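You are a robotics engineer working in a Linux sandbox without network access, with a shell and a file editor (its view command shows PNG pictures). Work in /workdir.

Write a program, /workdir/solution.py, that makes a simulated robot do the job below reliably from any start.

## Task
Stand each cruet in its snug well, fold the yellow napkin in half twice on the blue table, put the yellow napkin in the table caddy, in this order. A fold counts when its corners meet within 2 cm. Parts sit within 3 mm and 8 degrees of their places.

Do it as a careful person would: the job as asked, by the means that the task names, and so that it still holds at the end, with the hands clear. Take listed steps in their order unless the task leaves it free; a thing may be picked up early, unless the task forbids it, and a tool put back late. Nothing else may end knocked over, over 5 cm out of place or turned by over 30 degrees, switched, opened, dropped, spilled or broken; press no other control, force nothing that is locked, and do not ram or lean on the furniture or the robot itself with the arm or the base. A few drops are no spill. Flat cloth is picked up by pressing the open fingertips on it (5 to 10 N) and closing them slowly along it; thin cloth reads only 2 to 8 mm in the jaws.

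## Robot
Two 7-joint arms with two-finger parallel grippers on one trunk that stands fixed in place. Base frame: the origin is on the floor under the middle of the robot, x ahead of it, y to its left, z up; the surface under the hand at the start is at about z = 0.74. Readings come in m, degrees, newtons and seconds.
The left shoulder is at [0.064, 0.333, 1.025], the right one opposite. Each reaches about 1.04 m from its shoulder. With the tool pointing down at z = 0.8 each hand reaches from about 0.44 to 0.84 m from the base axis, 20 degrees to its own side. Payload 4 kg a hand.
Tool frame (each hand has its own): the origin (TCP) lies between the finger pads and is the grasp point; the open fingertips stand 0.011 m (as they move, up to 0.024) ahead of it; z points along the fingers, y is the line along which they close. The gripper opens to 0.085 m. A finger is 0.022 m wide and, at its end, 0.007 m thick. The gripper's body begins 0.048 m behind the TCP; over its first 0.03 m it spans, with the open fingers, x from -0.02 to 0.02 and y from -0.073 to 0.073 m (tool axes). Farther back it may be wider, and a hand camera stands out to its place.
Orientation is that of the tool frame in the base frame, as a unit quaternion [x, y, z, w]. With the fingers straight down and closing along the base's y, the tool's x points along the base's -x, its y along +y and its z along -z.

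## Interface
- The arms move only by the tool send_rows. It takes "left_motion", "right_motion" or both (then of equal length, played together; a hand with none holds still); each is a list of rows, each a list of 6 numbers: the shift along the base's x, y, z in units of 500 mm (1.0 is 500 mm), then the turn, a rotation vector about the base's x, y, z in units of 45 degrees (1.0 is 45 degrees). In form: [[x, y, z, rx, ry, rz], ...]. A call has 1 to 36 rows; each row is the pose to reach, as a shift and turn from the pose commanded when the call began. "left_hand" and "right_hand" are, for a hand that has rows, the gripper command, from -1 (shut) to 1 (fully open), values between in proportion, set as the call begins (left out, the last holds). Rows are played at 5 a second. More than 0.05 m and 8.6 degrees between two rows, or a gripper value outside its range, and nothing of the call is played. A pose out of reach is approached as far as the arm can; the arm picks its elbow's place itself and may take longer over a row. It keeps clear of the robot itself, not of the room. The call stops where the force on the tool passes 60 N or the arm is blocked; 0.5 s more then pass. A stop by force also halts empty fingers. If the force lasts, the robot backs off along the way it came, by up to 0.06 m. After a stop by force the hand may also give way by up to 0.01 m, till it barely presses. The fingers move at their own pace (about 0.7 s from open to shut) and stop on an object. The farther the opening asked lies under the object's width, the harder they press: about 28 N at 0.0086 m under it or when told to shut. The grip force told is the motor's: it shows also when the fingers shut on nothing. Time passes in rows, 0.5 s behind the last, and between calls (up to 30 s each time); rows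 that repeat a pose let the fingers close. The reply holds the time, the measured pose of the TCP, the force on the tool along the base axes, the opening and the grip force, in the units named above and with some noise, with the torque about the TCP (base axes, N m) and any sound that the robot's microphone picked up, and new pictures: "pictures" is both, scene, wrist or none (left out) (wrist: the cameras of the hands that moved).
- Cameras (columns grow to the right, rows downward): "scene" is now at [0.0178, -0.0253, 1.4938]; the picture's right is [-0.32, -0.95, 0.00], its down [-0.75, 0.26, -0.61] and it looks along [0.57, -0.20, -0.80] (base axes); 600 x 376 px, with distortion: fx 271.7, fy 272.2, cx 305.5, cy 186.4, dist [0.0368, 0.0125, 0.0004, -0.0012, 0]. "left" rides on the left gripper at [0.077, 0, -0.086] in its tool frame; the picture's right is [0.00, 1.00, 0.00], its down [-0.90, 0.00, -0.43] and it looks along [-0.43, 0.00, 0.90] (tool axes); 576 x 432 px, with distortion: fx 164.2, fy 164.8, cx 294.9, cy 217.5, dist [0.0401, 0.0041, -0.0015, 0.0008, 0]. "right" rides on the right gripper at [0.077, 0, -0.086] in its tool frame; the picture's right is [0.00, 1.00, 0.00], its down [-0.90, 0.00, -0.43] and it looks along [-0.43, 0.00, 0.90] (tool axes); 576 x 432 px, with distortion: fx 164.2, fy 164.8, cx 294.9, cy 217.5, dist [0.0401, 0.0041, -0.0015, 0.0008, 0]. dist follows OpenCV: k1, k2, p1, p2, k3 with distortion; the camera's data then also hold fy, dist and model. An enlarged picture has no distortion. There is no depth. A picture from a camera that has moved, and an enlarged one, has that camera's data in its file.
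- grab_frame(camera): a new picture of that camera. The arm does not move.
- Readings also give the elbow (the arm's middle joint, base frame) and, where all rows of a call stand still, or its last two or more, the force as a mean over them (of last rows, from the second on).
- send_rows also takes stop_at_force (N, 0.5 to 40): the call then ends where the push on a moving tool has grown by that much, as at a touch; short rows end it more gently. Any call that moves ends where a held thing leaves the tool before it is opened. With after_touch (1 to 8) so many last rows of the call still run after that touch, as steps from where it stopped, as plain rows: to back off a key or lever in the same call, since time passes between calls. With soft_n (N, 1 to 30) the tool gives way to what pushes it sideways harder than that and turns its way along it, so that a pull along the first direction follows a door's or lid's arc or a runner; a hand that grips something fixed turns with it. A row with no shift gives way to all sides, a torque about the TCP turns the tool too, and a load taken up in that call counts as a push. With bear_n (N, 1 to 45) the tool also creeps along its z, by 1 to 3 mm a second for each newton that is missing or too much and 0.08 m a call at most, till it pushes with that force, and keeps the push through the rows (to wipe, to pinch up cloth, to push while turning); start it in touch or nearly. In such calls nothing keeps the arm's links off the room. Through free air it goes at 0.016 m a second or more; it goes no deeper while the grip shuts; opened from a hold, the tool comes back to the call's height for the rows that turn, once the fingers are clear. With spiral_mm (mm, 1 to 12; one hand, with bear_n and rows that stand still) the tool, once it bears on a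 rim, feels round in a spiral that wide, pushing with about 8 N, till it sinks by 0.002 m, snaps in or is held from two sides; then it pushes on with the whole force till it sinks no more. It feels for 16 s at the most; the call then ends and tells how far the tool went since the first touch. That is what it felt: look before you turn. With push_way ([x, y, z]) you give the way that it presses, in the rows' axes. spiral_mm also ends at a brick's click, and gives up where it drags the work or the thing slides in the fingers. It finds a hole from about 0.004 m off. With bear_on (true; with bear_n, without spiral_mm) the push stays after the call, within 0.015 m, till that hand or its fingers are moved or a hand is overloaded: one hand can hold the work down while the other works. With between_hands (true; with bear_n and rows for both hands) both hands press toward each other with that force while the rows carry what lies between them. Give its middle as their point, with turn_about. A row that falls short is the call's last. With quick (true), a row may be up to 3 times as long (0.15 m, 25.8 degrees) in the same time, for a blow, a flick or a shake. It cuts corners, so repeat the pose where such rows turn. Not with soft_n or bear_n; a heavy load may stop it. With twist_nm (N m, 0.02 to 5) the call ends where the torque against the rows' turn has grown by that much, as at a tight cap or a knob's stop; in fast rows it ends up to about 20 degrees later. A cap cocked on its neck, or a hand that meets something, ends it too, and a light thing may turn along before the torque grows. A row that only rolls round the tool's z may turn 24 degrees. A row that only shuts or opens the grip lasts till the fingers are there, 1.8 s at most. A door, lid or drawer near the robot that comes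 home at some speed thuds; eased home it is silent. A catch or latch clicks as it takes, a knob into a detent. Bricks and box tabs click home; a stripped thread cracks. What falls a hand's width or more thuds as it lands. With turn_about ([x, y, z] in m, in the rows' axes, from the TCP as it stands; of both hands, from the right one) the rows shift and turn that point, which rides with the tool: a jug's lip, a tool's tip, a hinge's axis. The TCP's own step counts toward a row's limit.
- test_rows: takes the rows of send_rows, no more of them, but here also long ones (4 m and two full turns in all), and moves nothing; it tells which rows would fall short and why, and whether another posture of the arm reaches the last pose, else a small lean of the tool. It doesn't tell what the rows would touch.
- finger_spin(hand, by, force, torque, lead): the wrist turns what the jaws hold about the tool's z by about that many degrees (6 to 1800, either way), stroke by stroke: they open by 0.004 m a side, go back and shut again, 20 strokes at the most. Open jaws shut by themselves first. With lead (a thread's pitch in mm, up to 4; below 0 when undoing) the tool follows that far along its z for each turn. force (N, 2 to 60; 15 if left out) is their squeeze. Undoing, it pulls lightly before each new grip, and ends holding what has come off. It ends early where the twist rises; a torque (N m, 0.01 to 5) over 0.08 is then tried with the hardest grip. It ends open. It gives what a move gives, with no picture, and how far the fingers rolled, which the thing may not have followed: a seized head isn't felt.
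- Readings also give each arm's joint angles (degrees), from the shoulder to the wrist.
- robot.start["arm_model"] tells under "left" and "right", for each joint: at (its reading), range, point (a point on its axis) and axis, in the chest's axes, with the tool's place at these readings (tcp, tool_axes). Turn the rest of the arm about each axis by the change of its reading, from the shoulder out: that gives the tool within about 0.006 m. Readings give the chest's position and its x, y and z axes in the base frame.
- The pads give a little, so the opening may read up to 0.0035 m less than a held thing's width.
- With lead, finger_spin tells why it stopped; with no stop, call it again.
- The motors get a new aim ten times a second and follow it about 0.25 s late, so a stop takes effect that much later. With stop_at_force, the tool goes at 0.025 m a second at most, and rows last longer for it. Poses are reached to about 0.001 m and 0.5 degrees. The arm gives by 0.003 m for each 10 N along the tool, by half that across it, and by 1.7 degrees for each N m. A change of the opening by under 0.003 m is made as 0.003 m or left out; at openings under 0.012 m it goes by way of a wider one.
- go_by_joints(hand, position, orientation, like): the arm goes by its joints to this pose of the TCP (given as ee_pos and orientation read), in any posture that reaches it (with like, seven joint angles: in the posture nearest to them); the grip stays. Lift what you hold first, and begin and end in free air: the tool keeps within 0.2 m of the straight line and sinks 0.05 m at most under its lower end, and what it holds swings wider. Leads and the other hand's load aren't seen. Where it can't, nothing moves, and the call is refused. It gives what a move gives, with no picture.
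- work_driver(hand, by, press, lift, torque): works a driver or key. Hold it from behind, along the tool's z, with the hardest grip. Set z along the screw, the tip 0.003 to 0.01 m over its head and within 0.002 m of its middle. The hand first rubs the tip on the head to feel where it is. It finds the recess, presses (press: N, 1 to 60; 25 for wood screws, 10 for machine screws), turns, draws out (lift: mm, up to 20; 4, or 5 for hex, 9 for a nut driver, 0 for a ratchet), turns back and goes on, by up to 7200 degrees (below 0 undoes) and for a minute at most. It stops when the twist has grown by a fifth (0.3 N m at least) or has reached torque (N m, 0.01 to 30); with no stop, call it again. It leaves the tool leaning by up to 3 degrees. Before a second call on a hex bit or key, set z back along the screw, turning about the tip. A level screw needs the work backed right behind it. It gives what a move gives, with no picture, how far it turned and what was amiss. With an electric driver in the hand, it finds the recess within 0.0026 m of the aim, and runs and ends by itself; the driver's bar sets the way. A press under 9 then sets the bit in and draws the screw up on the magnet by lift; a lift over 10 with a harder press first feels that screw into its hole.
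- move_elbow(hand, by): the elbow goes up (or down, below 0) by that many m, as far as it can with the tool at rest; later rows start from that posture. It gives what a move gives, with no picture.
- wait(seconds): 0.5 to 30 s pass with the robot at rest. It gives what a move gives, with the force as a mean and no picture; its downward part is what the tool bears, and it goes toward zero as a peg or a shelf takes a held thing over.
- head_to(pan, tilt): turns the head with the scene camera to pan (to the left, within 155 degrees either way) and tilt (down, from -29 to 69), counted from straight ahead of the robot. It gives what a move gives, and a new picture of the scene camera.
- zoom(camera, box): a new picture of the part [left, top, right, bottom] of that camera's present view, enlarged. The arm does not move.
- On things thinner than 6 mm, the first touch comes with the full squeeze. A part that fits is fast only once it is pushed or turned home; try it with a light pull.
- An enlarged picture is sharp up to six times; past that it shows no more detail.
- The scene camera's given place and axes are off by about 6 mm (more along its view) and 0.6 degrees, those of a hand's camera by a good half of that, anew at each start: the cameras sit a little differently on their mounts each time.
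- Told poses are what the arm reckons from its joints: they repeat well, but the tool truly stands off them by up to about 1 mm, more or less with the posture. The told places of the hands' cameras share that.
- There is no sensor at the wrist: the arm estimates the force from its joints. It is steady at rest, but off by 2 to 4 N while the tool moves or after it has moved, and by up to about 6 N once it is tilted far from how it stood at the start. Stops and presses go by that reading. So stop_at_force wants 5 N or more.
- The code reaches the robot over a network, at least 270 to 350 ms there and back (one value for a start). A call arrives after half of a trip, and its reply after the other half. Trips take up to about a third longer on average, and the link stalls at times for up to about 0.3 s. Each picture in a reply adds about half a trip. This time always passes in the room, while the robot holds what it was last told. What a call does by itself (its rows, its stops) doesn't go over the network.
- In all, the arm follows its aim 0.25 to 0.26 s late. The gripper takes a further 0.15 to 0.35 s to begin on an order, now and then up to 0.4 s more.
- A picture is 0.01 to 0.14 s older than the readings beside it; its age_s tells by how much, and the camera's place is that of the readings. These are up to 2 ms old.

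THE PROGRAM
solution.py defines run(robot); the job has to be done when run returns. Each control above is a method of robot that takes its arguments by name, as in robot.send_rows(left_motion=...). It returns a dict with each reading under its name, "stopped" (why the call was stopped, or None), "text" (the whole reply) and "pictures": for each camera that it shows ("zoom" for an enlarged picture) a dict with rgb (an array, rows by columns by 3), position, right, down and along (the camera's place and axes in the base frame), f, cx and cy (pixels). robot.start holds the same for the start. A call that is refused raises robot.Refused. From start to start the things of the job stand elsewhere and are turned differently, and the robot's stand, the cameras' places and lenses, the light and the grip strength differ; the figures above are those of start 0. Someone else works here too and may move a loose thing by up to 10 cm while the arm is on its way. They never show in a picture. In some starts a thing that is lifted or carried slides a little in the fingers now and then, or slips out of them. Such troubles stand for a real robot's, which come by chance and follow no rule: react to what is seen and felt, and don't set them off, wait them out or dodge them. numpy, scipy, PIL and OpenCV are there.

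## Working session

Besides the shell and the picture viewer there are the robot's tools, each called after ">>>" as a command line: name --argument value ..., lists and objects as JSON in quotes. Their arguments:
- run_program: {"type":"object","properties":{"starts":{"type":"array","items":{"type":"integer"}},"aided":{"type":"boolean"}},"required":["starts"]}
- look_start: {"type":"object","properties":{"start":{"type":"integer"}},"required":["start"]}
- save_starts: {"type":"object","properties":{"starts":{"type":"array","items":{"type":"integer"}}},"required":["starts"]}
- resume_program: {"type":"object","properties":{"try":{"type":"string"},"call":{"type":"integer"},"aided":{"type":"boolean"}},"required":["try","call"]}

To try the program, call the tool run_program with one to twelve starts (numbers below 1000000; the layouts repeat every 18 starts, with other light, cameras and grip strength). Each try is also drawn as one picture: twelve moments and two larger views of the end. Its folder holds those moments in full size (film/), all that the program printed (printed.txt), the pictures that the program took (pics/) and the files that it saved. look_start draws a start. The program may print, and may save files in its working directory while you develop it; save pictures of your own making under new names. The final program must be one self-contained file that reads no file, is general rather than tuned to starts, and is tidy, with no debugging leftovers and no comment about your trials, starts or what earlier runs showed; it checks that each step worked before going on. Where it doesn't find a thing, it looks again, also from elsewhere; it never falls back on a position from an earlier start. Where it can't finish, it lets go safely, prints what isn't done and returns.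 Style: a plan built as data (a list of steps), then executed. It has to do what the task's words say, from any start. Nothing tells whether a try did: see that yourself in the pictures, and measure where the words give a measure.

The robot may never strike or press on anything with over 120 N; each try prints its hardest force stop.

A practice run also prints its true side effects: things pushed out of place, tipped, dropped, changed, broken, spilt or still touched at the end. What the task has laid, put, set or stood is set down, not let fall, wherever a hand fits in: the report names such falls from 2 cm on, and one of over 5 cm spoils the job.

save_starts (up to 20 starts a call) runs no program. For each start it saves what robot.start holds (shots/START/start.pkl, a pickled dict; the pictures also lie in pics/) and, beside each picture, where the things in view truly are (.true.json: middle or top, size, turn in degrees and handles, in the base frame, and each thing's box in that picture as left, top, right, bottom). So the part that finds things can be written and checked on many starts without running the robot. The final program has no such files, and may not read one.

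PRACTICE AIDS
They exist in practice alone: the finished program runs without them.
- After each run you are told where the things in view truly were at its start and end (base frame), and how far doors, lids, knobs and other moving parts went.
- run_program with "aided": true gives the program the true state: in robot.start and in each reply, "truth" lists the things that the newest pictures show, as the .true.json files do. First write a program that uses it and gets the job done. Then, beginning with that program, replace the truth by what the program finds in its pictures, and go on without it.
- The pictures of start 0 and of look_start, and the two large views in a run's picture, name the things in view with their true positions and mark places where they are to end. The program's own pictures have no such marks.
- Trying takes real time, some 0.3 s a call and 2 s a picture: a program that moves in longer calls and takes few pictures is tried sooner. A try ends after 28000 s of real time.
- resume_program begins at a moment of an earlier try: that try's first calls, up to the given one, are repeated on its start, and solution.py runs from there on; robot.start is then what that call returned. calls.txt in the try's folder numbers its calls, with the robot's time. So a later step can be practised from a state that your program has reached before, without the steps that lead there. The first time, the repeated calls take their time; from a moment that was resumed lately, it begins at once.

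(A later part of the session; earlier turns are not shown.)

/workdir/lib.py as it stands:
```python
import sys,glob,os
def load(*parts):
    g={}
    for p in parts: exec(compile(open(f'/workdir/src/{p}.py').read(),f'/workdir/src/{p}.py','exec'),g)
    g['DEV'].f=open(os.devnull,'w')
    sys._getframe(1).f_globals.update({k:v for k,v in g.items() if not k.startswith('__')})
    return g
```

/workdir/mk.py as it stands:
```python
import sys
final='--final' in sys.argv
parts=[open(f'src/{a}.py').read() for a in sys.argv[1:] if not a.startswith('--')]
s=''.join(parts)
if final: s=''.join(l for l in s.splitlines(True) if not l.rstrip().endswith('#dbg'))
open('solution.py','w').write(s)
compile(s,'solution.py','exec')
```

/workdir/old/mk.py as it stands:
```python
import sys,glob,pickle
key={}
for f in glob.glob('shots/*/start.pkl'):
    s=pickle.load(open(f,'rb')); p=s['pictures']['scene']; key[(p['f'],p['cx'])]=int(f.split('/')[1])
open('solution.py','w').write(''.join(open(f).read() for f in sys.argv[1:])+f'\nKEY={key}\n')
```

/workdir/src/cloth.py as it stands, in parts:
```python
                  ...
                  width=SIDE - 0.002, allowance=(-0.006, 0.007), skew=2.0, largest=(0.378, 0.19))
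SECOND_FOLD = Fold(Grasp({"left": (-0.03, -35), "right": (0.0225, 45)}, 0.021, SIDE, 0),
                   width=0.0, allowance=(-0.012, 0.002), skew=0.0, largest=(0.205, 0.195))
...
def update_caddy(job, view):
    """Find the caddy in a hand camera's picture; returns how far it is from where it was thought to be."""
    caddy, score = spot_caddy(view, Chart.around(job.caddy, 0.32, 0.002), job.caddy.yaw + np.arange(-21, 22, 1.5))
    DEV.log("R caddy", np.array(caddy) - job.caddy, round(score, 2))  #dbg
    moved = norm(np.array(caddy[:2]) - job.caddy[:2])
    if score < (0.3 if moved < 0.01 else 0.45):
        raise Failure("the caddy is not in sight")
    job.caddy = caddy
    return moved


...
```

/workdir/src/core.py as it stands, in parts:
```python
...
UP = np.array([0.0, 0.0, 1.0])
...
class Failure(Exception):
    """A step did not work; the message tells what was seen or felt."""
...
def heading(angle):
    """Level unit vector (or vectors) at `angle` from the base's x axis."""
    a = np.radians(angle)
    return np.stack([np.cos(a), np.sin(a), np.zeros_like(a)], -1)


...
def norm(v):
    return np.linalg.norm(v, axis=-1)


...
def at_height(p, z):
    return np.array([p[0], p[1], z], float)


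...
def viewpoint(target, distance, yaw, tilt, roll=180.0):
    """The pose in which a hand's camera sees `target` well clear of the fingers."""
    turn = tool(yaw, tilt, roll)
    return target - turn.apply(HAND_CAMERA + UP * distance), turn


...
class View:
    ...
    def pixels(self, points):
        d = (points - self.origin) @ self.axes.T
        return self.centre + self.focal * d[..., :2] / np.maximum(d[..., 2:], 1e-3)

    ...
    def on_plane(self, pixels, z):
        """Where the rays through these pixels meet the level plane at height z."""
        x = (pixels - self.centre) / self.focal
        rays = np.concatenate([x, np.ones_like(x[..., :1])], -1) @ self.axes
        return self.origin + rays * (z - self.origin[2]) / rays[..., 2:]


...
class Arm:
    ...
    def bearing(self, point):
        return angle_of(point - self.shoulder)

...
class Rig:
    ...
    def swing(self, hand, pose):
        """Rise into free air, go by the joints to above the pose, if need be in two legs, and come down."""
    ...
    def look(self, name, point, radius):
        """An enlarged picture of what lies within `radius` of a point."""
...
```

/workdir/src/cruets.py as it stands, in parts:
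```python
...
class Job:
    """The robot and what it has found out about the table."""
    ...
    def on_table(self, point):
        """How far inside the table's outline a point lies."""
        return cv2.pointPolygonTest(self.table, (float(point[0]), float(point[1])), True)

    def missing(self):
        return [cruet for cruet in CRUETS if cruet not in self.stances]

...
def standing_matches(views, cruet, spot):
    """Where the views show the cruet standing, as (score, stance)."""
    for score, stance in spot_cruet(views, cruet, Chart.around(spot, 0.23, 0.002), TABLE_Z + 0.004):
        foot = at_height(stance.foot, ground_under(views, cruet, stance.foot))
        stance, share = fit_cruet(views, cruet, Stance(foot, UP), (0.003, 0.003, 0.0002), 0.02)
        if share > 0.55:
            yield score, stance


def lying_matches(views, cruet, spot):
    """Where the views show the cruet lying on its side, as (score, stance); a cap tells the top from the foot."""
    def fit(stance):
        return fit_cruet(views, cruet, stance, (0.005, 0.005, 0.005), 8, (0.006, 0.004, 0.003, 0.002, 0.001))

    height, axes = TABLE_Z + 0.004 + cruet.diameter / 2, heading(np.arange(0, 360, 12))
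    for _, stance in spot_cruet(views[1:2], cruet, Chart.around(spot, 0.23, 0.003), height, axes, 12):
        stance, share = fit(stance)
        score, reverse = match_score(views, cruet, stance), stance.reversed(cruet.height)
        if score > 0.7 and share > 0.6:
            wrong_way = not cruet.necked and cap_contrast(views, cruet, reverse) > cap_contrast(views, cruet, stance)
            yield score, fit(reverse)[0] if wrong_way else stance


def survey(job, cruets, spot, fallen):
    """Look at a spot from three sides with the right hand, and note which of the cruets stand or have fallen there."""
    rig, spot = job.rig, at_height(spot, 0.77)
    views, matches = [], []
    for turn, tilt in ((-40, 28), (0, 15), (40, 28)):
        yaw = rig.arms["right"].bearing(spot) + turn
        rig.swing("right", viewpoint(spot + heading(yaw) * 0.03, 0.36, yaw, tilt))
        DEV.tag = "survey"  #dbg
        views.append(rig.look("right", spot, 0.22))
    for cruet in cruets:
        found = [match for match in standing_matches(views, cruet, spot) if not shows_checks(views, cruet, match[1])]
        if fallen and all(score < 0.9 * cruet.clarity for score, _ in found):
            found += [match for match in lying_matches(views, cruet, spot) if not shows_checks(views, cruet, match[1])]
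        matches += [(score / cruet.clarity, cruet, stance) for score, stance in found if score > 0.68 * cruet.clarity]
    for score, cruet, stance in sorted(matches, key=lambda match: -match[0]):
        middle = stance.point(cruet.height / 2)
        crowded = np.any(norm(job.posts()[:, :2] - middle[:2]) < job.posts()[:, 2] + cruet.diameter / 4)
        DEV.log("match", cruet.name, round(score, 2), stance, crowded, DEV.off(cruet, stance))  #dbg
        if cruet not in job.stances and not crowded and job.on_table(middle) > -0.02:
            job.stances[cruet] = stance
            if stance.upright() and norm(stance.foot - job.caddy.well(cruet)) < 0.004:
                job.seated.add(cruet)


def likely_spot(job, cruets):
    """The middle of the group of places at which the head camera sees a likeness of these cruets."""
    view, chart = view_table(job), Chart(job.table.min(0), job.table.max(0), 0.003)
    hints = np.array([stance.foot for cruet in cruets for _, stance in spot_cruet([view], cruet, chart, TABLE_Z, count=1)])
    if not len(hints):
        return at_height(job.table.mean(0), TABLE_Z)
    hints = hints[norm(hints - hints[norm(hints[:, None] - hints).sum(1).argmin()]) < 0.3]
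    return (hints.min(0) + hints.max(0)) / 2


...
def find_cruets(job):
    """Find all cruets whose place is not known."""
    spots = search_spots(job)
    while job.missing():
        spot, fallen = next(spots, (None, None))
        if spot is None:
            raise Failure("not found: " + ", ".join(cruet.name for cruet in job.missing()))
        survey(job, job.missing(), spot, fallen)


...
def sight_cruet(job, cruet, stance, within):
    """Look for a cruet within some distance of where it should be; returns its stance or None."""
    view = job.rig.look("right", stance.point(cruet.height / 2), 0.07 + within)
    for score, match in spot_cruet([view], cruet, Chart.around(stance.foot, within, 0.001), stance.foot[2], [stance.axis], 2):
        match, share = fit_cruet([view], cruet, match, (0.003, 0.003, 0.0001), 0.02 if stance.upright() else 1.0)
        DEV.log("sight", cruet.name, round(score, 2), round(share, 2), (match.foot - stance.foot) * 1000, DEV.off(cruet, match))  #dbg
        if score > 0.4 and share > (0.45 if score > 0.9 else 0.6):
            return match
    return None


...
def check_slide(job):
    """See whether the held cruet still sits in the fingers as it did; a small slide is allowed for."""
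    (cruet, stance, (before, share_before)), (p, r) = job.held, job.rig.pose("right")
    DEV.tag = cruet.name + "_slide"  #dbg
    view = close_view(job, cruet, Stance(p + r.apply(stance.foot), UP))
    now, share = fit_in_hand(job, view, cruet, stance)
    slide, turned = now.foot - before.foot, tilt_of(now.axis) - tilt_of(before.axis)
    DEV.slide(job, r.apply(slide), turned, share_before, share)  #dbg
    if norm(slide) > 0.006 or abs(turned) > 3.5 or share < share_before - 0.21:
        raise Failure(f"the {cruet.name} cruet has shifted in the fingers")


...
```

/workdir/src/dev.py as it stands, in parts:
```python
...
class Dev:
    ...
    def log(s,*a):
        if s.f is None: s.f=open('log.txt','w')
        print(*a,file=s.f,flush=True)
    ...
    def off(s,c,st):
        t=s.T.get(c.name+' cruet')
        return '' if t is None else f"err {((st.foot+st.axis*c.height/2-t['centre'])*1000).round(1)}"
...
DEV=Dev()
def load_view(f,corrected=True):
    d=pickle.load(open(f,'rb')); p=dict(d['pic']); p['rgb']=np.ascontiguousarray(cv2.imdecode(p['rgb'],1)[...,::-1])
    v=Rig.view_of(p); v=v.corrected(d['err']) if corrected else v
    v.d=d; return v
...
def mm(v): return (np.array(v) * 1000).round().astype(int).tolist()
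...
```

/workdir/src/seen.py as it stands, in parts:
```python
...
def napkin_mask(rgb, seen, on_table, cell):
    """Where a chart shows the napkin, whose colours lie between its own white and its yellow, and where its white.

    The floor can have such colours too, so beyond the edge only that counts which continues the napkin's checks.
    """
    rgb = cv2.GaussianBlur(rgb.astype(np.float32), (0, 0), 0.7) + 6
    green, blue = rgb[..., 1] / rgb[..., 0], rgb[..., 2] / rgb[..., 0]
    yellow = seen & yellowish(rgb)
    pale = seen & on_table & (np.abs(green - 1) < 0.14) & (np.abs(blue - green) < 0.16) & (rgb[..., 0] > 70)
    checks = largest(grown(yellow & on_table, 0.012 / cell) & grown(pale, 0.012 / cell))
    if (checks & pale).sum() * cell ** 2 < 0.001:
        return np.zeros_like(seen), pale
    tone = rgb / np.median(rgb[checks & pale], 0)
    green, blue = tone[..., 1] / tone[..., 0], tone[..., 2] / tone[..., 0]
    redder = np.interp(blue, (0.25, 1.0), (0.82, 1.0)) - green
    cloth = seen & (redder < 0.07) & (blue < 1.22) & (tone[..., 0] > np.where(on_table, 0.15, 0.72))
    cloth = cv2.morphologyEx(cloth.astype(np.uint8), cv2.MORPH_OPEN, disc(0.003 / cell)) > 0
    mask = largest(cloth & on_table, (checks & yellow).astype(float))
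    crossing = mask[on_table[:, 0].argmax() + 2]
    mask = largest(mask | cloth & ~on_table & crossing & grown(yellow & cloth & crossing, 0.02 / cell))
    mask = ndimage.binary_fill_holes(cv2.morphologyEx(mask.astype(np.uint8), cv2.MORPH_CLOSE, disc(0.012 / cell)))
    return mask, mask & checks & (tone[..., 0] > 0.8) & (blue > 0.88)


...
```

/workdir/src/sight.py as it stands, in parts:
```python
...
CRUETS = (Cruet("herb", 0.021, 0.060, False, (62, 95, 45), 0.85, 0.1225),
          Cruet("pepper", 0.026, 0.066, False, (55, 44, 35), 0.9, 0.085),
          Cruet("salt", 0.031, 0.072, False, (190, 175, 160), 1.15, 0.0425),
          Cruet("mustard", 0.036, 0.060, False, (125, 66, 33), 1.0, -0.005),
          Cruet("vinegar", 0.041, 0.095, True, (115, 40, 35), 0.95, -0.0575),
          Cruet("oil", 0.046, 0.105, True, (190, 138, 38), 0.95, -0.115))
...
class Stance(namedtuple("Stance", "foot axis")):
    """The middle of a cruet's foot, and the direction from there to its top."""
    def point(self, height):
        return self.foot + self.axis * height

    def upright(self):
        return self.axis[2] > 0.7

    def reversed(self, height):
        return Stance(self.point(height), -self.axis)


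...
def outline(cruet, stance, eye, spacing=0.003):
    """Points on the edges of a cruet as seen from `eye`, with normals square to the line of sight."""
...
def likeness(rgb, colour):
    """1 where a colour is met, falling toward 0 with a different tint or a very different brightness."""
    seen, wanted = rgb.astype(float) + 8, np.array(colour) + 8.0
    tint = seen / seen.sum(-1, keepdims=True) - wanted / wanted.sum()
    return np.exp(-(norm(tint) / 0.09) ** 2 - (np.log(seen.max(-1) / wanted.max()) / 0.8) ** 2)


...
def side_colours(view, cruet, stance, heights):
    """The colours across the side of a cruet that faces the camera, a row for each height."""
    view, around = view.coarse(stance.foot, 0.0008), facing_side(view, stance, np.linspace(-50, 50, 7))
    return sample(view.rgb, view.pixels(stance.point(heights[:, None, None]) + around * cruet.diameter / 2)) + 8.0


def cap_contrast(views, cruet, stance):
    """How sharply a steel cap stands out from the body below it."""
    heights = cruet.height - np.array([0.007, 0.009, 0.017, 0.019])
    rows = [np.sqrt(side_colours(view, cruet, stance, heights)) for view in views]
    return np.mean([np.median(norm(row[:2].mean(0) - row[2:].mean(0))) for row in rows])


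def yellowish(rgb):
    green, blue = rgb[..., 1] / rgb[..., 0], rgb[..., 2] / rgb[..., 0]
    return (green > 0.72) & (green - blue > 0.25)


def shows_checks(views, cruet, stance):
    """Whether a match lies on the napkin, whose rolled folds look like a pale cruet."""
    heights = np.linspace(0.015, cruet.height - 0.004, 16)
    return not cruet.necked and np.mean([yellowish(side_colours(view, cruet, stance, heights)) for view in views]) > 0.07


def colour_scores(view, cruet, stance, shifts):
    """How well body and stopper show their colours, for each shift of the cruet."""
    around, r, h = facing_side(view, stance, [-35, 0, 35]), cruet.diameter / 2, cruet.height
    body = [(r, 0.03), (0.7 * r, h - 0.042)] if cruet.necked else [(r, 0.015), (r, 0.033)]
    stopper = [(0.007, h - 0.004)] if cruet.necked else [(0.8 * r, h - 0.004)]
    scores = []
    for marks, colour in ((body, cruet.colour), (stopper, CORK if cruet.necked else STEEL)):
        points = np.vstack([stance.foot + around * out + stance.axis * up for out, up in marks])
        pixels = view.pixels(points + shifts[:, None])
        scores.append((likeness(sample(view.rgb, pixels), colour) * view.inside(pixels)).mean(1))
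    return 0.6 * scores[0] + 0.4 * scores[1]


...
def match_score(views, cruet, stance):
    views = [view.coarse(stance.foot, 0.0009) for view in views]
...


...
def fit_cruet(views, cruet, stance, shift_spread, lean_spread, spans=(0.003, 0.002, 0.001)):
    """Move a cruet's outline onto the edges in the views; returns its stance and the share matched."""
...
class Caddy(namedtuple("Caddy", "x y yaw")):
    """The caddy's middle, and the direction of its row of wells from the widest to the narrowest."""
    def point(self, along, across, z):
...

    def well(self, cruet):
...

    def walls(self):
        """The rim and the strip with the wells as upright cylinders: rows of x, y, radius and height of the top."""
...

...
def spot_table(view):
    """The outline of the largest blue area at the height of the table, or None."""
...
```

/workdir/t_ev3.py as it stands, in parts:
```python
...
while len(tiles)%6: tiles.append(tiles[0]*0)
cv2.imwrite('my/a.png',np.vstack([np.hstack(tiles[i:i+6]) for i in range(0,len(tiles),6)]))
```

```bash
cd /workdir; python - <<'EOF'
def sub(f,a,b,n=1):
    s=open(f).read(); assert s.count(a)>=1,(f,a); open(f,'w').write(s.replace(a,b,n))
sub('src/sight.py','''    """Whether a match lies on the napkin, whose rolled folds look like a pale cruet."""
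    heights = np.linspace(0.015, cruet.height - 0.004, 16)
    return not cruet.necked and np.mean(''','''    """Whether a match lies on the napkin, whose rolled folds look like the white cruet."""
    heights = np.linspace(0.015, cruet.height - 0.004, 16)
    return cruet.name == "salt" and np.mean(''')
s=open('src/cruets.py').read()
i,j=s.index('def survey'),s.index('def likely_spot')
s=s[:i]+'''def note_match(job, score, cruet, stance):
    """Take a match for the cruet's place if there is room for it there; an empty well can look like a filled one."""
    middle, posts = stance.point(cruet.height / 2), job.posts()
    in_well = stance.upright() and norm(stance.foot - job.caddy.well(cruet)) < 0.004
    expected = job.last_seen is not None and norm((job.last_seen - middle)[:2]) < 0.03
    if not (in_well and (expected or score > 0.85)):
        posts = np.vstack([posts, job.caddy.walls()])
    crowded = np.any(norm(posts[:, :2] - middle[:2]) < posts[:, 2] + cruet.diameter / 4)
    DEV.log("match", cruet.name, round(score, 2), stance, crowded, DEV.off(cruet, stance))  #dbg
    if cruet not in job.stances and not crowded and job.on_table(middle) > -0.02:
        job.stances[cruet] = stance
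        if in_well:
            job.seated.add(cruet)


def survey(job, spot, fallen):
    """Look at a spot from three sides with the right hand, and note which missing cruets stand or have fallen there."""
    rig, spot = job.rig, at_height(spot, 0.77)
    views, matches = [], []
    for turn, tilt in ((-40, 28), (0, 15), (40, 28)):
        yaw = rig.arms["right"].bearing(spot) + turn
        rig.swing("right", viewpoint(spot + heading(yaw) * 0.03, 0.36, yaw, tilt))
        DEV.tag = "survey"  #dbg
        views.append(rig.look("right", spot, 0.22))
    for cruet in job.missing():
        found = [match for match in standing_matches(views, cruet, spot) if not shows_checks(views, cruet, match[1])]
        if fallen and all(score < 0.9 * cruet.clarity for score, _ in found):
            found += [match for match in lying_matches(views, cruet, spot) if not shows_checks(views, cruet, match[1])]
        matches += [(score / cruet.clarity, cruet, stance) for score, stance in found if score > 0.68 * cruet.clarity]
    for match in sorted(matches, key=lambda match: -match[0]):
        note_match(job, *match)


'''+s[j:]
open('src/cruets.py','w').write(s)
sub('src/cruets.py','survey(job, job.missing(), spot, fallen)','survey(job, spot, fallen)')
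sub('src/cruets.py','if score > 0.4 and share > (0.45 if score > 0.9 else 0.6):','if score + share > 1.35:')
sub('src/cruets.py','norm(slide) > 0.006 or abs(turned) > 3.5 or share < share_before - 0.21','norm(slide) > 0.008 or abs(turned) > 6 or share < share_before - 0.25')
sub('src/cloth.py','''    if score < (0.3 if moved < 0.01 else 0.45):
        raise Failure("the caddy is not in sight")
    job.caddy = caddy
    return moved''','''    if score < (0.3 if moved < 0.05 else 0.45):
        raise Failure("the caddy is not in sight")
    if score < 0.6 and moved < 0.05:
        return 0.0
    job.caddy = caddy
    return moved''')
sub('src/cloth.py','''"""Find the caddy in a hand camera's picture; returns how far it is from where it was thought to be."""''','''"""Find the caddy in a hand camera's picture; returns how far it has moved, as far as a partial view can tell."""''')
sub('src/cloth.py','{"left": (-0.03, -35), "right": (0.0225, 45)}','{"left": (-0.036, -35), "right": (0.0225, 45)}')
EOF
cat > t_surv.py <<'EOF'
# replay saved surveys through the present survey() with all cruets missing
from lib import *
import types,time
g=load('core','dev','sight','seen','cruets')
for d in sorted(sum([glob.glob(f'runs/{p}') for p in sys.argv[1].split(',')],[])):
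    fs=sorted(glob.glob(d+'/v*survey.pkl')); T={}
    for f in sorted(glob.glob(d+'/v*table.pkl'))[:2]:
        for t in load_view(f).d['truth']:
            if 'centre' in t: T[t['name']]=t
    for k in eval(sys.argv[2]):
        if 3*k+3>len(fs): continue
        views=[load_view(f) for f in fs[3*k:3*k+3]]
        for v in views:
            for t in v.d['truth']:
                if 'centre' in t: T[t['name']]=t
        job=Job.__new__(Job); it=iter(views)
        job.rig=types.SimpleNamespace(arms={'right':types.SimpleNamespace(bearing=lambda p:0)},swing=lambda *a:0,look=lambda *a:next(it))
        c=T['table caddy']; job.caddy=Caddy(*c['centre'][:2],c['yaw']); job.stances={}; job.seated=set(); job.last_seen=None
        tb=spot_table(load_view(sorted(glob.glob(d+'/v*table.pkl'))[0])); job.table=tb
        spot=views[1].on_plane(np.array(views[1].rgb.shape[1::-1])/2,0.77); t0=time.time()
        survey(job,spot,k>0)
        print(d[5:],k,mm(spot[:2]),[(c.name,'up' if s.upright() else 'LIE',mm([norm(s.point(c.height/2)-T[c.name+' cruet']['centre'])])[0] if c.name+' cruet' in T else None) for c,s in job.stances.items()],round(time.time()-t0),flush=True)
EOF
python t_surv.py "034_start1,034_start8,034_start4,034_start16" "[0]" | head -20; (python t_surv.py "034_start1,034_start8" "range(1,7)" > my/s1.txt 2>&1 &); python t_surv.py "034_start4,034_start224,034_start29" "range(1,7)" > my/s2.txt 2>&1; cat my/s1.txt my/s2.txt | cut -c1-220 | head -40
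```

```text
034_start1 0 [638, -607] [('mustard', 'up', 3), ('pepper', 'up', 2), ('salt', 'up', 3), ('herb', 'up', 2), ('vinegar', 'up', 3), ('oil', 'up', 3)] 10
034_start16 0 [614, -636] [('mustard', 'up', 1), ('oil', 'up', 1), ('pepper', 'up', 1), ('vinegar', 'up', 1), ('herb', 'up', 1)] 13
034_start4 0 [636, -591] [('pepper', 'up', 1), ('oil', 'up', 2), ('mustard', 'up', 1), ('herb', 'up', 2), ('vinegar', 'up', 1), ('salt', 'up', 2)] 11
034_start8 0 [642, -607] [('salt', 'up', 1), ('mustard', 'up', 0), ('pepper', 'up', 1), ('oil', 'up', 1), ('vinegar', 'up', 0), ('herb', 'up', 1)] 10
Still running in the background as job /tmp/bash_jobs.1000/7135b76a2389 (pid 12757).
```

```bash
cd /workdir; cat my/s1.txt my/s2.txt | cut -c1-220 | head -40; grep -E "^match (salt|herb)|zoom right survey" runs/034_start16/log.txt | head -12 | cut -c1-170; nproc; uptime
```

```text
034_start1 1 [589, -612] [('pepper', 'up', 3), ('mustard', 'up', 3), ('herb', 'up', 3), ('salt', 'up', 4), ('oil', 'up', 4), ('vinegar', 'up', 3)] 38
034_start1 2 [838, -617] [('salt', 'up', 2), ('vinegar', 'up', 1), ('mustard', 'up', 2), ('oil', 'up', 2)] 48
034_start1 3 [591, -227] [('pepper', 'LIE', 406)] 66
034_start1 4 [842, -230] [('pepper', 'LIE', 407), ('herb', 'LIE', 346)] 47
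034_start1 5 [588, 152] [] 67
034_start1 6 [835, 142] [('herb', 'up', 989)] 50
034_start8 1 [588, -650] [('mustard', 'up', 1), ('salt', 'up', 1), ('pepper', 'up', 1), ('vinegar', 'up', 1), ('oil', 'up', 2), ('herb', 'up', 1)] 45
034_start8 2 [834, -652] [('oil', 'up', 1), ('vinegar', 'up', 1)] 38
034_start8 3 [587, -269] [('pepper', 'LIE', 364)] 50
034_start8 4 [835, -270] [('pepper', 'LIE', 368)] 34
034_start224 1 [580, -610] [('salt', 'up', 2), ('mustard', 'up', 3), ('pepper', 'up', 2), ('herb', 'up', 2), ('vinegar', 'up', 2), ('oil', 'up', 3)] 25
034_start224 2 [827, -615] [('mustard', 'up', 2), ('oil', 'up', 2), ('vinegar', 'up', 2)] 43
034_start224 3 [577, -229] [('pepper', 'LIE', 367)] 69
034_start224 4 [828, -232] [('pepper', 'LIE', 369)] 46
034_start224 5 [573, 144] [] 66
034_start224 6 [825, 136] [] 58
034_start29 1 [524, -736] [('mustard', 'up', 2), ('vinegar', 'up', 2), ('salt', 'up', 2), ('oil', 'up', 2), ('pepper', 'up', 1), ('herb', 'up', 2)] 32
034_start29 2 [776, -728] [('oil', 'up', 2), ('mustard', 'up', 2), ('salt', 'up', 2), ('vinegar', 'up', 2)] 22
034_start29 3 [527, -356] [('herb', 'LIE', 511)] 54
034_start29 4 [777, -356] [('pepper', 'LIE', 385), ('herb', 'LIE', 300)] 36
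034_start29 5 [526, 26] [] 59
27 zoom right survey
29 zoom right survey
31 zoom right survey
33 zoom right survey
35 zoom right survey
37 zoom right survey
match salt 0.81 Stance(foot=array([ 0.7123, -0.6565,  0.7466]), axis=array([-0.0002,  0.0001,  1.    ])) False err [ 1.3 -0.5  0.6]
39 zoom right survey
41 zoom right survey
43 zoom right survey
match herb 0.74 Stance(foot=array([ 0.7176, -0.6559,  0.7459]), axis=array([ 0.    , -0.0001,  1.    ])) True err [131.6  30.1  -0.1]
45 zoom right survey
2
 00:18:27 up  8:58,  0 users,  load average: 2.05, 1.82, 1.68
```

```bash
cd /workdir; kill -- -$(cat /tmp/bash_jobs.1000/7135b76a2389/pid) 2>/dev/null; pkill -f t_surv.py; cat > t_ov.py <<'EOF'
from lib import *
import pickle
load('core','dev','sight','seen','cruets')
tiles=[]; out=[]
for d,k,n,ly in eval(sys.argv[1]):
    fs=sorted(glob.glob(f'runs/{d}/v*survey.pkl')); views=[load_view(f) for f in fs[3*k:3*k+3]]; c=[c for c in CRUETS if c.name==n][0]
    spot=views[1].on_plane(np.array(views[1].rgb.shape[1::-1])/2,0.77)
    ms=sorted((lying_matches if ly else standing_matches)(views,c,spot),key=lambda m:-m[0])
    for sc,st in ms[:1]:
        out.append(dict(fs=fs[3*k:3*k+3],c=CRUETS.index(c),sc=sc,st=tuple(st),e=9,t=None))
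        print(d,k,n,round(sc,2),st,'cap',round(cap_contrast(views,c,st),1),[round(float(colour_scores(v,c,st,np.zeros((1,3)))[0]),2) for v in views],[round(match_score([v],c,st),2) for v in views],shows_checks(views,c,st))
        for v in views:
            im=v.rgb[...,::-1].copy(); px=v.pixels(outline(c,st,v.origin,0.003)[0])
            for x,y in px: cv2.circle(im,(int(x),int(y)),0,(0,0,255),-1)
            t=cv2.resize(cv2.getRectSubPix(im,(130,130),tuple(map(float,px.mean(0)))),(220,220)); cv2.putText(t,f"{n} {sc:.2f}",(2,12),0,0.45,(0,255,0),1); tiles.append(t)
pickle.dump(out,open('my/neg.pkl','wb'))
while len(tiles)%6: tiles.append(tiles[0]*0)
cv2.imwrite('my/a.png',np.vstack([np.hstack(tiles[i:i+6]) for i in range(0,len(tiles),6)]))
EOF
python t_ov.py "[('034_start1',3,'pepper',1),('034_start1',4,'herb',1),('034_start1',6,'herb',0),('034_start8',3,'pepper',1),('034_start29',3,'herb',1),('034_start29',4,'pepper',1),('034_start29',4,'herb',1),('034_start16',0,'salt',0)]" | cut -c1-260 | head
```

```text
034_start1 3 pepper 0.87 Stance(foot=array([ 0.6563, -0.2452,  0.7682]), axis=array([ 0.4471,  0.8366, -0.3165])) cap 1.1 [0.39, 0.39, 0.3] [np.float64(0.76), np.float64(0.94), np.float64(0.92)] False
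034_start1 4 herb 0.72 Stance(foot=array([ 0.645 , -0.3624,  0.7617]), axis=array([0.0337, 0.9567, 0.2893])) cap 0.9 [0.25, 0.24, 0.23] [np.float64(0.77), np.float64(0.64), np.float64(0.48)] False
034_start1 6 herb 0.65 Stance(foot=array([0.7416, 0.3024, 0.7458]), axis=array([-0.,  0.,  1.])) cap 0.7 [0.07, 0.06, 0.06] [np.float64(0.69), np.float64(0.72), np.float64(0.62)] False
034_start8 3 pepper 0.81 Stance(foot=array([ 0.6098, -0.2852,  0.7692]), axis=array([ 0.063 ,  0.9609, -0.2697])) cap 2.1 [0.33, 0.38, 0.2] [np.float64(0.72), np.float64(0.89), np.float64(0.82)] False
034_start29 3 herb 0.78 Stance(foot=array([ 0.59  , -0.3218,  0.7591]), axis=array([ 0.2525,  0.9628, -0.0966])) cap 1.7 [0.36, 0.38, 0.29] [np.float64(0.7), np.float64(0.81), np.float64(0.84)] False
034_start29 4 pepper 0.85 Stance(foot=array([ 0.5942, -0.3267,  0.772 ]), axis=array([ 0.1275,  0.9301, -0.3446])) cap 2.7 [0.36, 0.35, 0.24] [np.float64(0.83), np.float64(0.86), np.float64(0.85)] False
034_start29 4 herb 0.72 Stance(foot=array([ 0.6262, -0.5478,  0.7503]), axis=array([ 0.9492, -0.0101, -0.3145])) cap 1.4 [0.37, 0.36, 0.36] [np.float64(0.73), np.float64(0.72), np.float64(0.71)] False
034_start16 0 salt 0.88 Stance(foot=array([ 0.712 , -0.6564,  0.7466]), axis=array([-0.0001,  0.    ,  1.    ])) cap 3.6 [0.7, 0.61, 0.65] [np.float64(0.97), np.float64(0.9), np.float64(0.92)] True
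```

View /workdir/my/a.png

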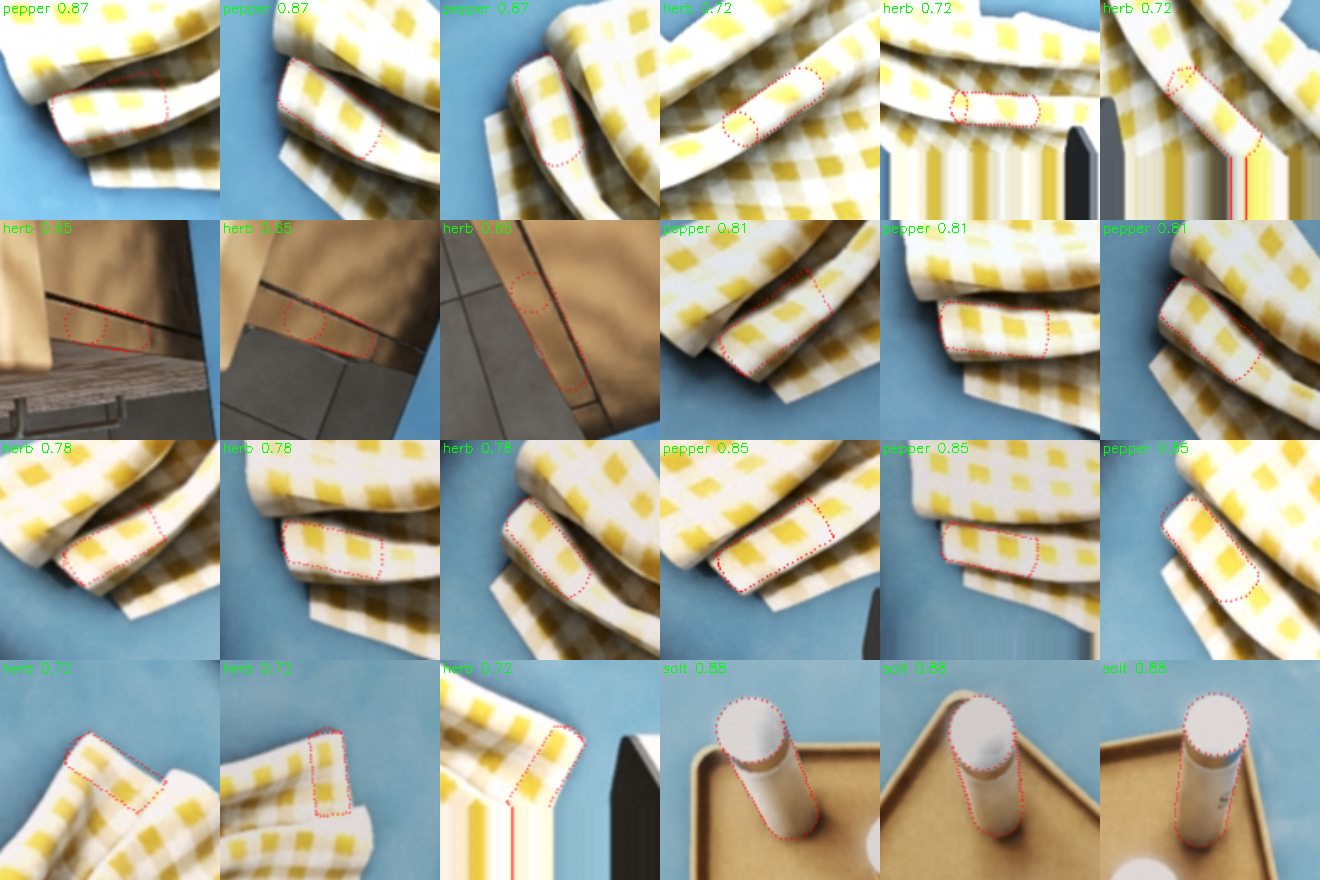

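```bash
cd /workdir; cat > t_ev2.py <<'EOF'
from lib import *
import collections,functools,pickle
load('core','dev','sight','seen','cruets')
lv=functools.lru_cache(None)(load_view)
M=[m for f in glob.glob('my/c?.pkl')+['my/neg.pkl'] for m in pickle.load(open(f,'rb'))]
M[-1]['e']=0
# true stances straight from the truth of many surveys
for d in sorted(glob.glob('runs/034_start*')+glob.glob('runs/029_start*')):
    fs=sorted(glob.glob(d+'/v*survey.pkl'))[:3]; T={t['name']:t for f in fs for t in lv(f).d['truth']}
    for i,c in enumerate(CRUETS):
        t=T.get(c.name+' cruet')
        if t:
            st,sh=fit_cruet([lv(f) for f in fs],c,Stance(np.array(t['centre'])-UP*c.height/2,UP),(0.003,0.003,0.0002),0.02)
            if sh>0.55: M.append(dict(c=i,st=st,fs=fs,e=0,sc=match_score([lv(f) for f in fs],c,st)))
G=collections.defaultdict(list)
for m in M:
    c=CRUETS[m['c']]; st=Stance(*m['st']); views=[lv(f) for f in m['fs']]
    lab='TRUE' if m['e']<0.006 else 'near' if m['e']<0.03 else 'false'
    if lab=='near' or m['sc']<0.68*c.clarity and lab=='false': continue
    if not st.upright() and not c.necked and cap_contrast(views,c,st.reversed(c.height))>cap_contrast(views,c,st): st=st.reversed(c.height)
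    r=np.array([side_colours(v,c,st,np.linspace(0.012,c.height-(0.045 if c.necked else 0.017),12)) for v in views])
    g,b=r[...,1]/r[...,0],r[...,2]/r[...,0]
    y=((g>0.8)&(g<1.06)&(g-b>0.25)).mean(); lk=likeness(r-8,c.colour).mean()
    G[c.name,lab].append((round(float(y),2),round(float(lk),2),round(float(m['sc']/c.clarity),2),'u' if st.upright() else 'L'))
for k in sorted(G):
    v=G[k]; T=k[1]=='TRUE'; f=lambda l:' '.join('%s/%s/%s%s'%x for x in l[:7])
    print(k,len(v),'\n   Y',f(sorted(v,reverse=T)),'\n   L',f(sorted(v,key=lambda x:x[1],reverse=not T)), *(['\n   S',f(sorted(v,key=lambda x:x[2]))] if T else []))
EOF
python t_ev2.py | head -50
```

```text
('herb', 'TRUE') 33 
   Y 0.71/0.22/0.95u 0.69/0.22/0.97u 0.69/0.19/0.95u 0.65/0.16/1.05u 0.65/0.15/0.97u 0.65/0.12/1.0u 0.62/0.23/0.9u 
   L 0.03/0.11/1.06u 0.29/0.11/0.95u 0.28/0.11/0.94u 0.61/0.11/0.91u 0.65/0.12/1.0u 0.27/0.12/0.86u 0.0/0.13/0.84u 
   S 0.0/0.15/0.72u 0.45/0.29/0.79u 0.55/0.26/0.82u 0.0/0.13/0.84u 0.0/0.15/0.84u 0.27/0.12/0.86u 0.31/0.13/0.87u
('herb', 'false') 7 
   Y 0.0/0.02/0.72u 0.0/0.02/0.77u 0.0/0.02/0.8u 0.0/0.03/0.71u 0.21/0.03/0.85L 0.29/0.02/0.92L 0.31/0.02/0.85L 
   L 0.0/0.03/0.71u 0.21/0.03/0.85L 0.0/0.02/0.8u 0.0/0.02/0.72u 0.0/0.02/0.77u 0.29/0.02/0.92L 0.31/0.02/0.85L
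('mustard', 'TRUE') 35 
   Y 0.0/0.89/1.17u 0.0/0.89/1.16u 0.0/0.89/1.14u 0.0/0.85/1.15u 0.0/0.84/1.16u 0.0/0.84/1.1u 0.0/0.79/1.14u 
   L 0.0/0.35/0.99u 0.0/0.38/1.06u 0.0/0.43/1.04u 0.0/0.46/1.1u 0.0/0.5/0.99u 0.0/0.5/0.92L 0.0/0.5/0.92L 
   S 0.0/0.53/0.79L 0.0/0.5/0.92L 0.0/0.5/0.92L 0.0/0.58/0.96u 0.0/0.66/0.98u 0.0/0.5/0.99u 0.0/0.5/0.99u
('mustard', 'false') 3 
   Y 0.0/0.0/0.87u 0.0/0.07/0.7u 0.0/0.08/0.83u 
   L 0.0/0.08/0.83u 0.0/0.07/0.7u 0.0/0.0/0.87u
('oil', 'TRUE') 57 
   Y 0.85/0.45/0.98u 0.85/0.43/1.0u 0.82/0.37/0.98u 0.65/0.44/1.05u 0.62/0.49/1.28L 0.62/0.49/1.28L 0.58/0.55/1.02u 
   L 0.42/0.23/1.08u 0.48/0.31/0.96L 0.82/0.37/0.98u 0.85/0.43/1.0u 0.65/0.44/1.05u 0.85/0.45/0.98u 0.19/0.48/0.79u 
   S 0.19/0.48/0.79u 0.13/0.52/0.8u 0.19/0.65/0.82u 0.1/0.79/0.88u 0.06/0.65/0.88u 0.04/0.63/0.88u 0.06/0.81/0.89u
('pepper', 'TRUE') 33 
   Y 0.04/0.21/1.01u 0.01/0.53/1.23u 0.01/0.32/0.84L 0.01/0.28/0.92u 0.01/0.26/0.97u 0.01/0.17/0.94u 0.0/0.56/1.02u 
   L 0.0/0.05/0.9u 0.0/0.07/0.98u 0.0/0.17/0.94u 0.01/0.17/0.94u 0.0/0.19/0.99u 0.0/0.2/0.97u 0.04/0.21/1.01u 
   S 0.01/0.32/0.84L 0.0/0.3/0.86u 0.0/0.05/0.9u 0.0/0.34/0.9u 0.01/0.28/0.92u 0.0/0.33/0.93u 0.0/0.38/0.93u
('pepper', 'false') 11 
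   Y 0.0/0.06/0.76u 0.0/0.08/0.82u 0.0/0.16/0.77u 0.0/0.22/0.76u 0.0/0.42/0.71u 0.09/0.13/0.76u 0.22/0.04/0.97L 
   L 0.0/0.42/0.71u 0.35/0.28/0.77u 0.0/0.22/0.76u 0.0/0.16/0.77u 0.09/0.13/0.76u 0.0/0.08/0.82u 0.0/0.06/0.76u
('salt', 'TRUE') 47 
   Y 0.11/0.64/0.94u 0.01/0.62/0.83u 0.01/0.58/0.77u 0.01/0.57/0.81u 0.01/0.47/0.92u 0.0/0.93/1.19u 0.0/0.93/1.08u 
   L 0.01/0.47/0.92u 0.0/0.54/0.9u 0.0/0.55/0.88u 0.0/0.55/0.88u 0.0/0.57/0.95u 0.01/0.57/0.81u 0.0/0.58/0.75u 
   S 0.0/0.59/0.74u 0.0/0.58/0.75u 0.0/0.59/0.76u 0.01/0.58/0.77u 0.01/0.57/0.81u 0.0/0.89/0.81u 0.0/0.78/0.83u
('salt', 'false') 45 
   Y 0.01/0.28/0.74u 0.1/0.75/0.71u 0.15/0.76/0.69u 0.19/0.7/0.73L 0.22/0.67/0.69L 0.22/0.69/0.72L 0.23/0.67/0.7L 
   L 0.15/0.76/0.69u 0.1/0.75/0.71u 0.19/0.7/0.73L 0.27/0.69/0.69u 0.25/0.69/0.73L 0.22/0.69/0.72L 0.23/0.68/0.71L
('vinegar', 'TRUE') 37 
   Y 0.0/0.68/1.08u 0.0/0.66/1.06u 0.0/0.65/1.09u 0.0/0.64/1.04u 0.0/0.59/0.91u 0.0/0.58/1.09u 0.0/0.57/1.0u 
   L 0.0/0.15/0.87u 0.0/0.16/0.82u 0.0/0.16/0.81u 0.0/0.19/0.89u 0.0/0.2/0.86u 0.0/0.33/0.93u 0.0/0.35/0.79u 
   S 0.0/0.35/0.79u 0.0/0.16/0.81u 0.0/0.16/0.82u 0.0/0.2/0.86u 0.0/0.15/0.87u 0.0/0.19/0.89u 0.0/0.44/0.9L
```

```bash
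cd /workdir; python - <<'EOF'
def sub(f,a,b,n=1):
    s=open(f).read(); assert s.count(a)>=1,(f,a); open(f,'w').write(s.replace(a,b,n))
s=open('src/sight.py').read()
i,j=s.index('def yellowish'),s.index('def colour_scores')
s=s[:i]+'''def wrong_colour(views, cruet, stance):
    """Whether a match looks like one of the napkin's rolled folds, which have the outline of a cruet."""
    heights = np.linspace(0.012, cruet.height - (0.045 if cruet.necked else 0.017), 12)
    rgb = np.array([side_colours(view, cruet, stance, heights) for view in views])
    if cruet.name in ("herb", "oil"):
        return likeness(rgb, cruet.colour).mean() < 0.06
    green, blue = (rgb[..., 1] + 8) / (rgb[..., 0] + 8), (rgb[..., 2] + 8) / (rgb[..., 0] + 8)
    return np.mean((green > 0.8) & (green - blue > 0.25)) > 0.13


'''+s[j:]
s=s.replace("around * cruet.diameter / 2)) + 8.0","around * cruet.diameter / 2)).astype(float)").replace("np.sqrt(side_colours(view, cruet, stance, heights))","np.sqrt(side_colours(view, cruet, stance, heights) + 8)").replace("(190, 175, 160), 1.15","(190, 175, 160), 1.1")
open('src/sight.py','w').write(s)
sub('src/seen.py','yellow = seen & yellowish(rgb)','yellow = seen & (green > 0.72) & (green - blue > 0.25)')
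sub('src/cruets.py','''        found = [match for match in standing_matches(views, cruet, spot) if not shows_checks(views, cruet, match[1])]
        if fallen and all(score < 0.9 * cruet.clarity for score, _ in found):
            found += [match for match in lying_matches(views, cruet, spot) if not shows_checks(views, cruet, match[1])]
        matches += [(score / cruet.clarity, cruet, stance) for score, stance in found if score > 0.68 * cruet.clarity]
''','''        found = list(standing_matches(views, cruet, spot))
        if fallen and all(score < 0.9 for score, _ in found):
            found += lying_matches(views, cruet, spot)
        matches += [(score, cruet, stance) for score, stance in found]
''')
sub('src/cruets.py','''        if share > 0.55:
            yield score, stance
''','''        score /= cruet.clarity
        if share > 0.55 and (score > 0.82 or score > 0.68 and not wrong_colour(views, cruet, stance)):
            yield score, stance
''')
sub('src/cruets.py','''        score, reverse = match_score(views, cruet, stance), stance.reversed(cruet.height)
        if score > 0.7 and share > 0.6:
            wrong_way = not cruet.necked and cap_contrast(views, cruet, reverse) > cap_contrast(views, cruet, stance)
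            yield score, fit(reverse)[0] if wrong_way else stance
''','''        score, reverse = match_score(views, cruet, stance) / cruet.clarity, stance.reversed(cruet.height)
        if score > 0.74 and share > 0.6 and not wrong_colour(views, cruet, stance):
            wrong_way = not cruet.necked and cap_contrast(views, cruet, reverse) > cap_contrast(views, cruet, stance)
            yield score, fit(reverse)[0] if wrong_way else stance
''')
EOF
(timeout 500 python t_surv.py "034_start1,034_start8,034_start16,034_start7" "[0,3,4]" > my/s1.txt 2>&1 &); timeout 500 python t_surv.py "034_start4,034_start224,034_start29,034_start13" "[0,3,4]" > my/s2.txt 2>&1; cat my/s1.txt my/s2.txt | cut -c1-220 | head -40
```

```text
034_start1 0 [638, -607] [('mustard', 'up', 3), ('salt', 'up', 3), ('pepper', 'up', 2), ('herb', 'up', 2), ('vinegar', 'up', 3), ('oil', 'up', 3)] 10
034_start1 3 [591, -227] [] 77
034_start1 4 [842, -230] [] 44
034_start16 0 [614, -636] [('mustard', 'up', 1), ('oil', 'up', 1), ('pepper', 'up', 1), ('vinegar', 'up', 1), ('salt', 'up', 1), ('herb', 'up', 1)] 15
034_start16 3 [589, -273] [] 71
034_start16 4 [839, -274] [] 43
034_start7 0 [639, -637] [('vinegar', 'up', 1), ('pepper', 'up', 2), ('mustard', 'up', 2), ('oil', 'up', 2), ('salt', 'up', 1), ('herb', 'up', 3)] 10
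034_start7 3 [593, -255] [] 54
034_start7 4 [844, -257] [] 31
034_start8 0 [642, -607] [('salt', 'up', 1), ('mustard', 'up', 0), ('pepper', 'up', 1), ('oil', 'up', 1), ('vinegar', 'up', 0), ('herb', 'up', 1)] 10
034_start8 3 [587, -269] [] 59
034_start8 4 [835, -270] [] 34
034_start13 0 [633, -639] [('oil', 'up', 2), ('salt', 'up', 3), ('mustard', 'up', 2), ('vinegar', 'up', 2), ('herb', 'up', 2), ('pepper', 'up', 3)] 14
034_start13 3 [572, -265] [] 71
034_start13 4 [821, -265] [('pepper', 'LIE', 331)] 43
034_start224 0 [624, -561] [('salt', 'up', 2), ('mustard', 'up', 2), ('oil', 'up', 2), ('herb', 'up', 1), ('vinegar', 'up', 2), ('pepper', 'up', 2)] 12
034_start224 3 [577, -229] [] 64
034_start224 4 [828, -232] [] 51
034_start29 0 [593, -733] [('vinegar', 'up', 2), ('mustard', 'up', 2), ('salt', 'up', 2), ('oil', 'up', 2), ('herb', 'up', 2), ('pepper', 'up', 1)] 13
034_start29 3 [527, -356] [] 62
034_start29 4 [777, -356] [] 41
034_start4 0 [636, -591] [('pepper', 'up', 1), ('oil', 'up', 2), ('mustard', 'up', 1), ('herb', 'up', 2), ('vinegar', 'up', 1), ('salt', 'up', 2)] 11
034_start4 3 [575, -240] [] 62
034_start4 4 [825, -242] [] 33
```

```bash
cd /workdir; python mk.py core dev sight seen cruets cloth main
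```

```text
(no output)
```

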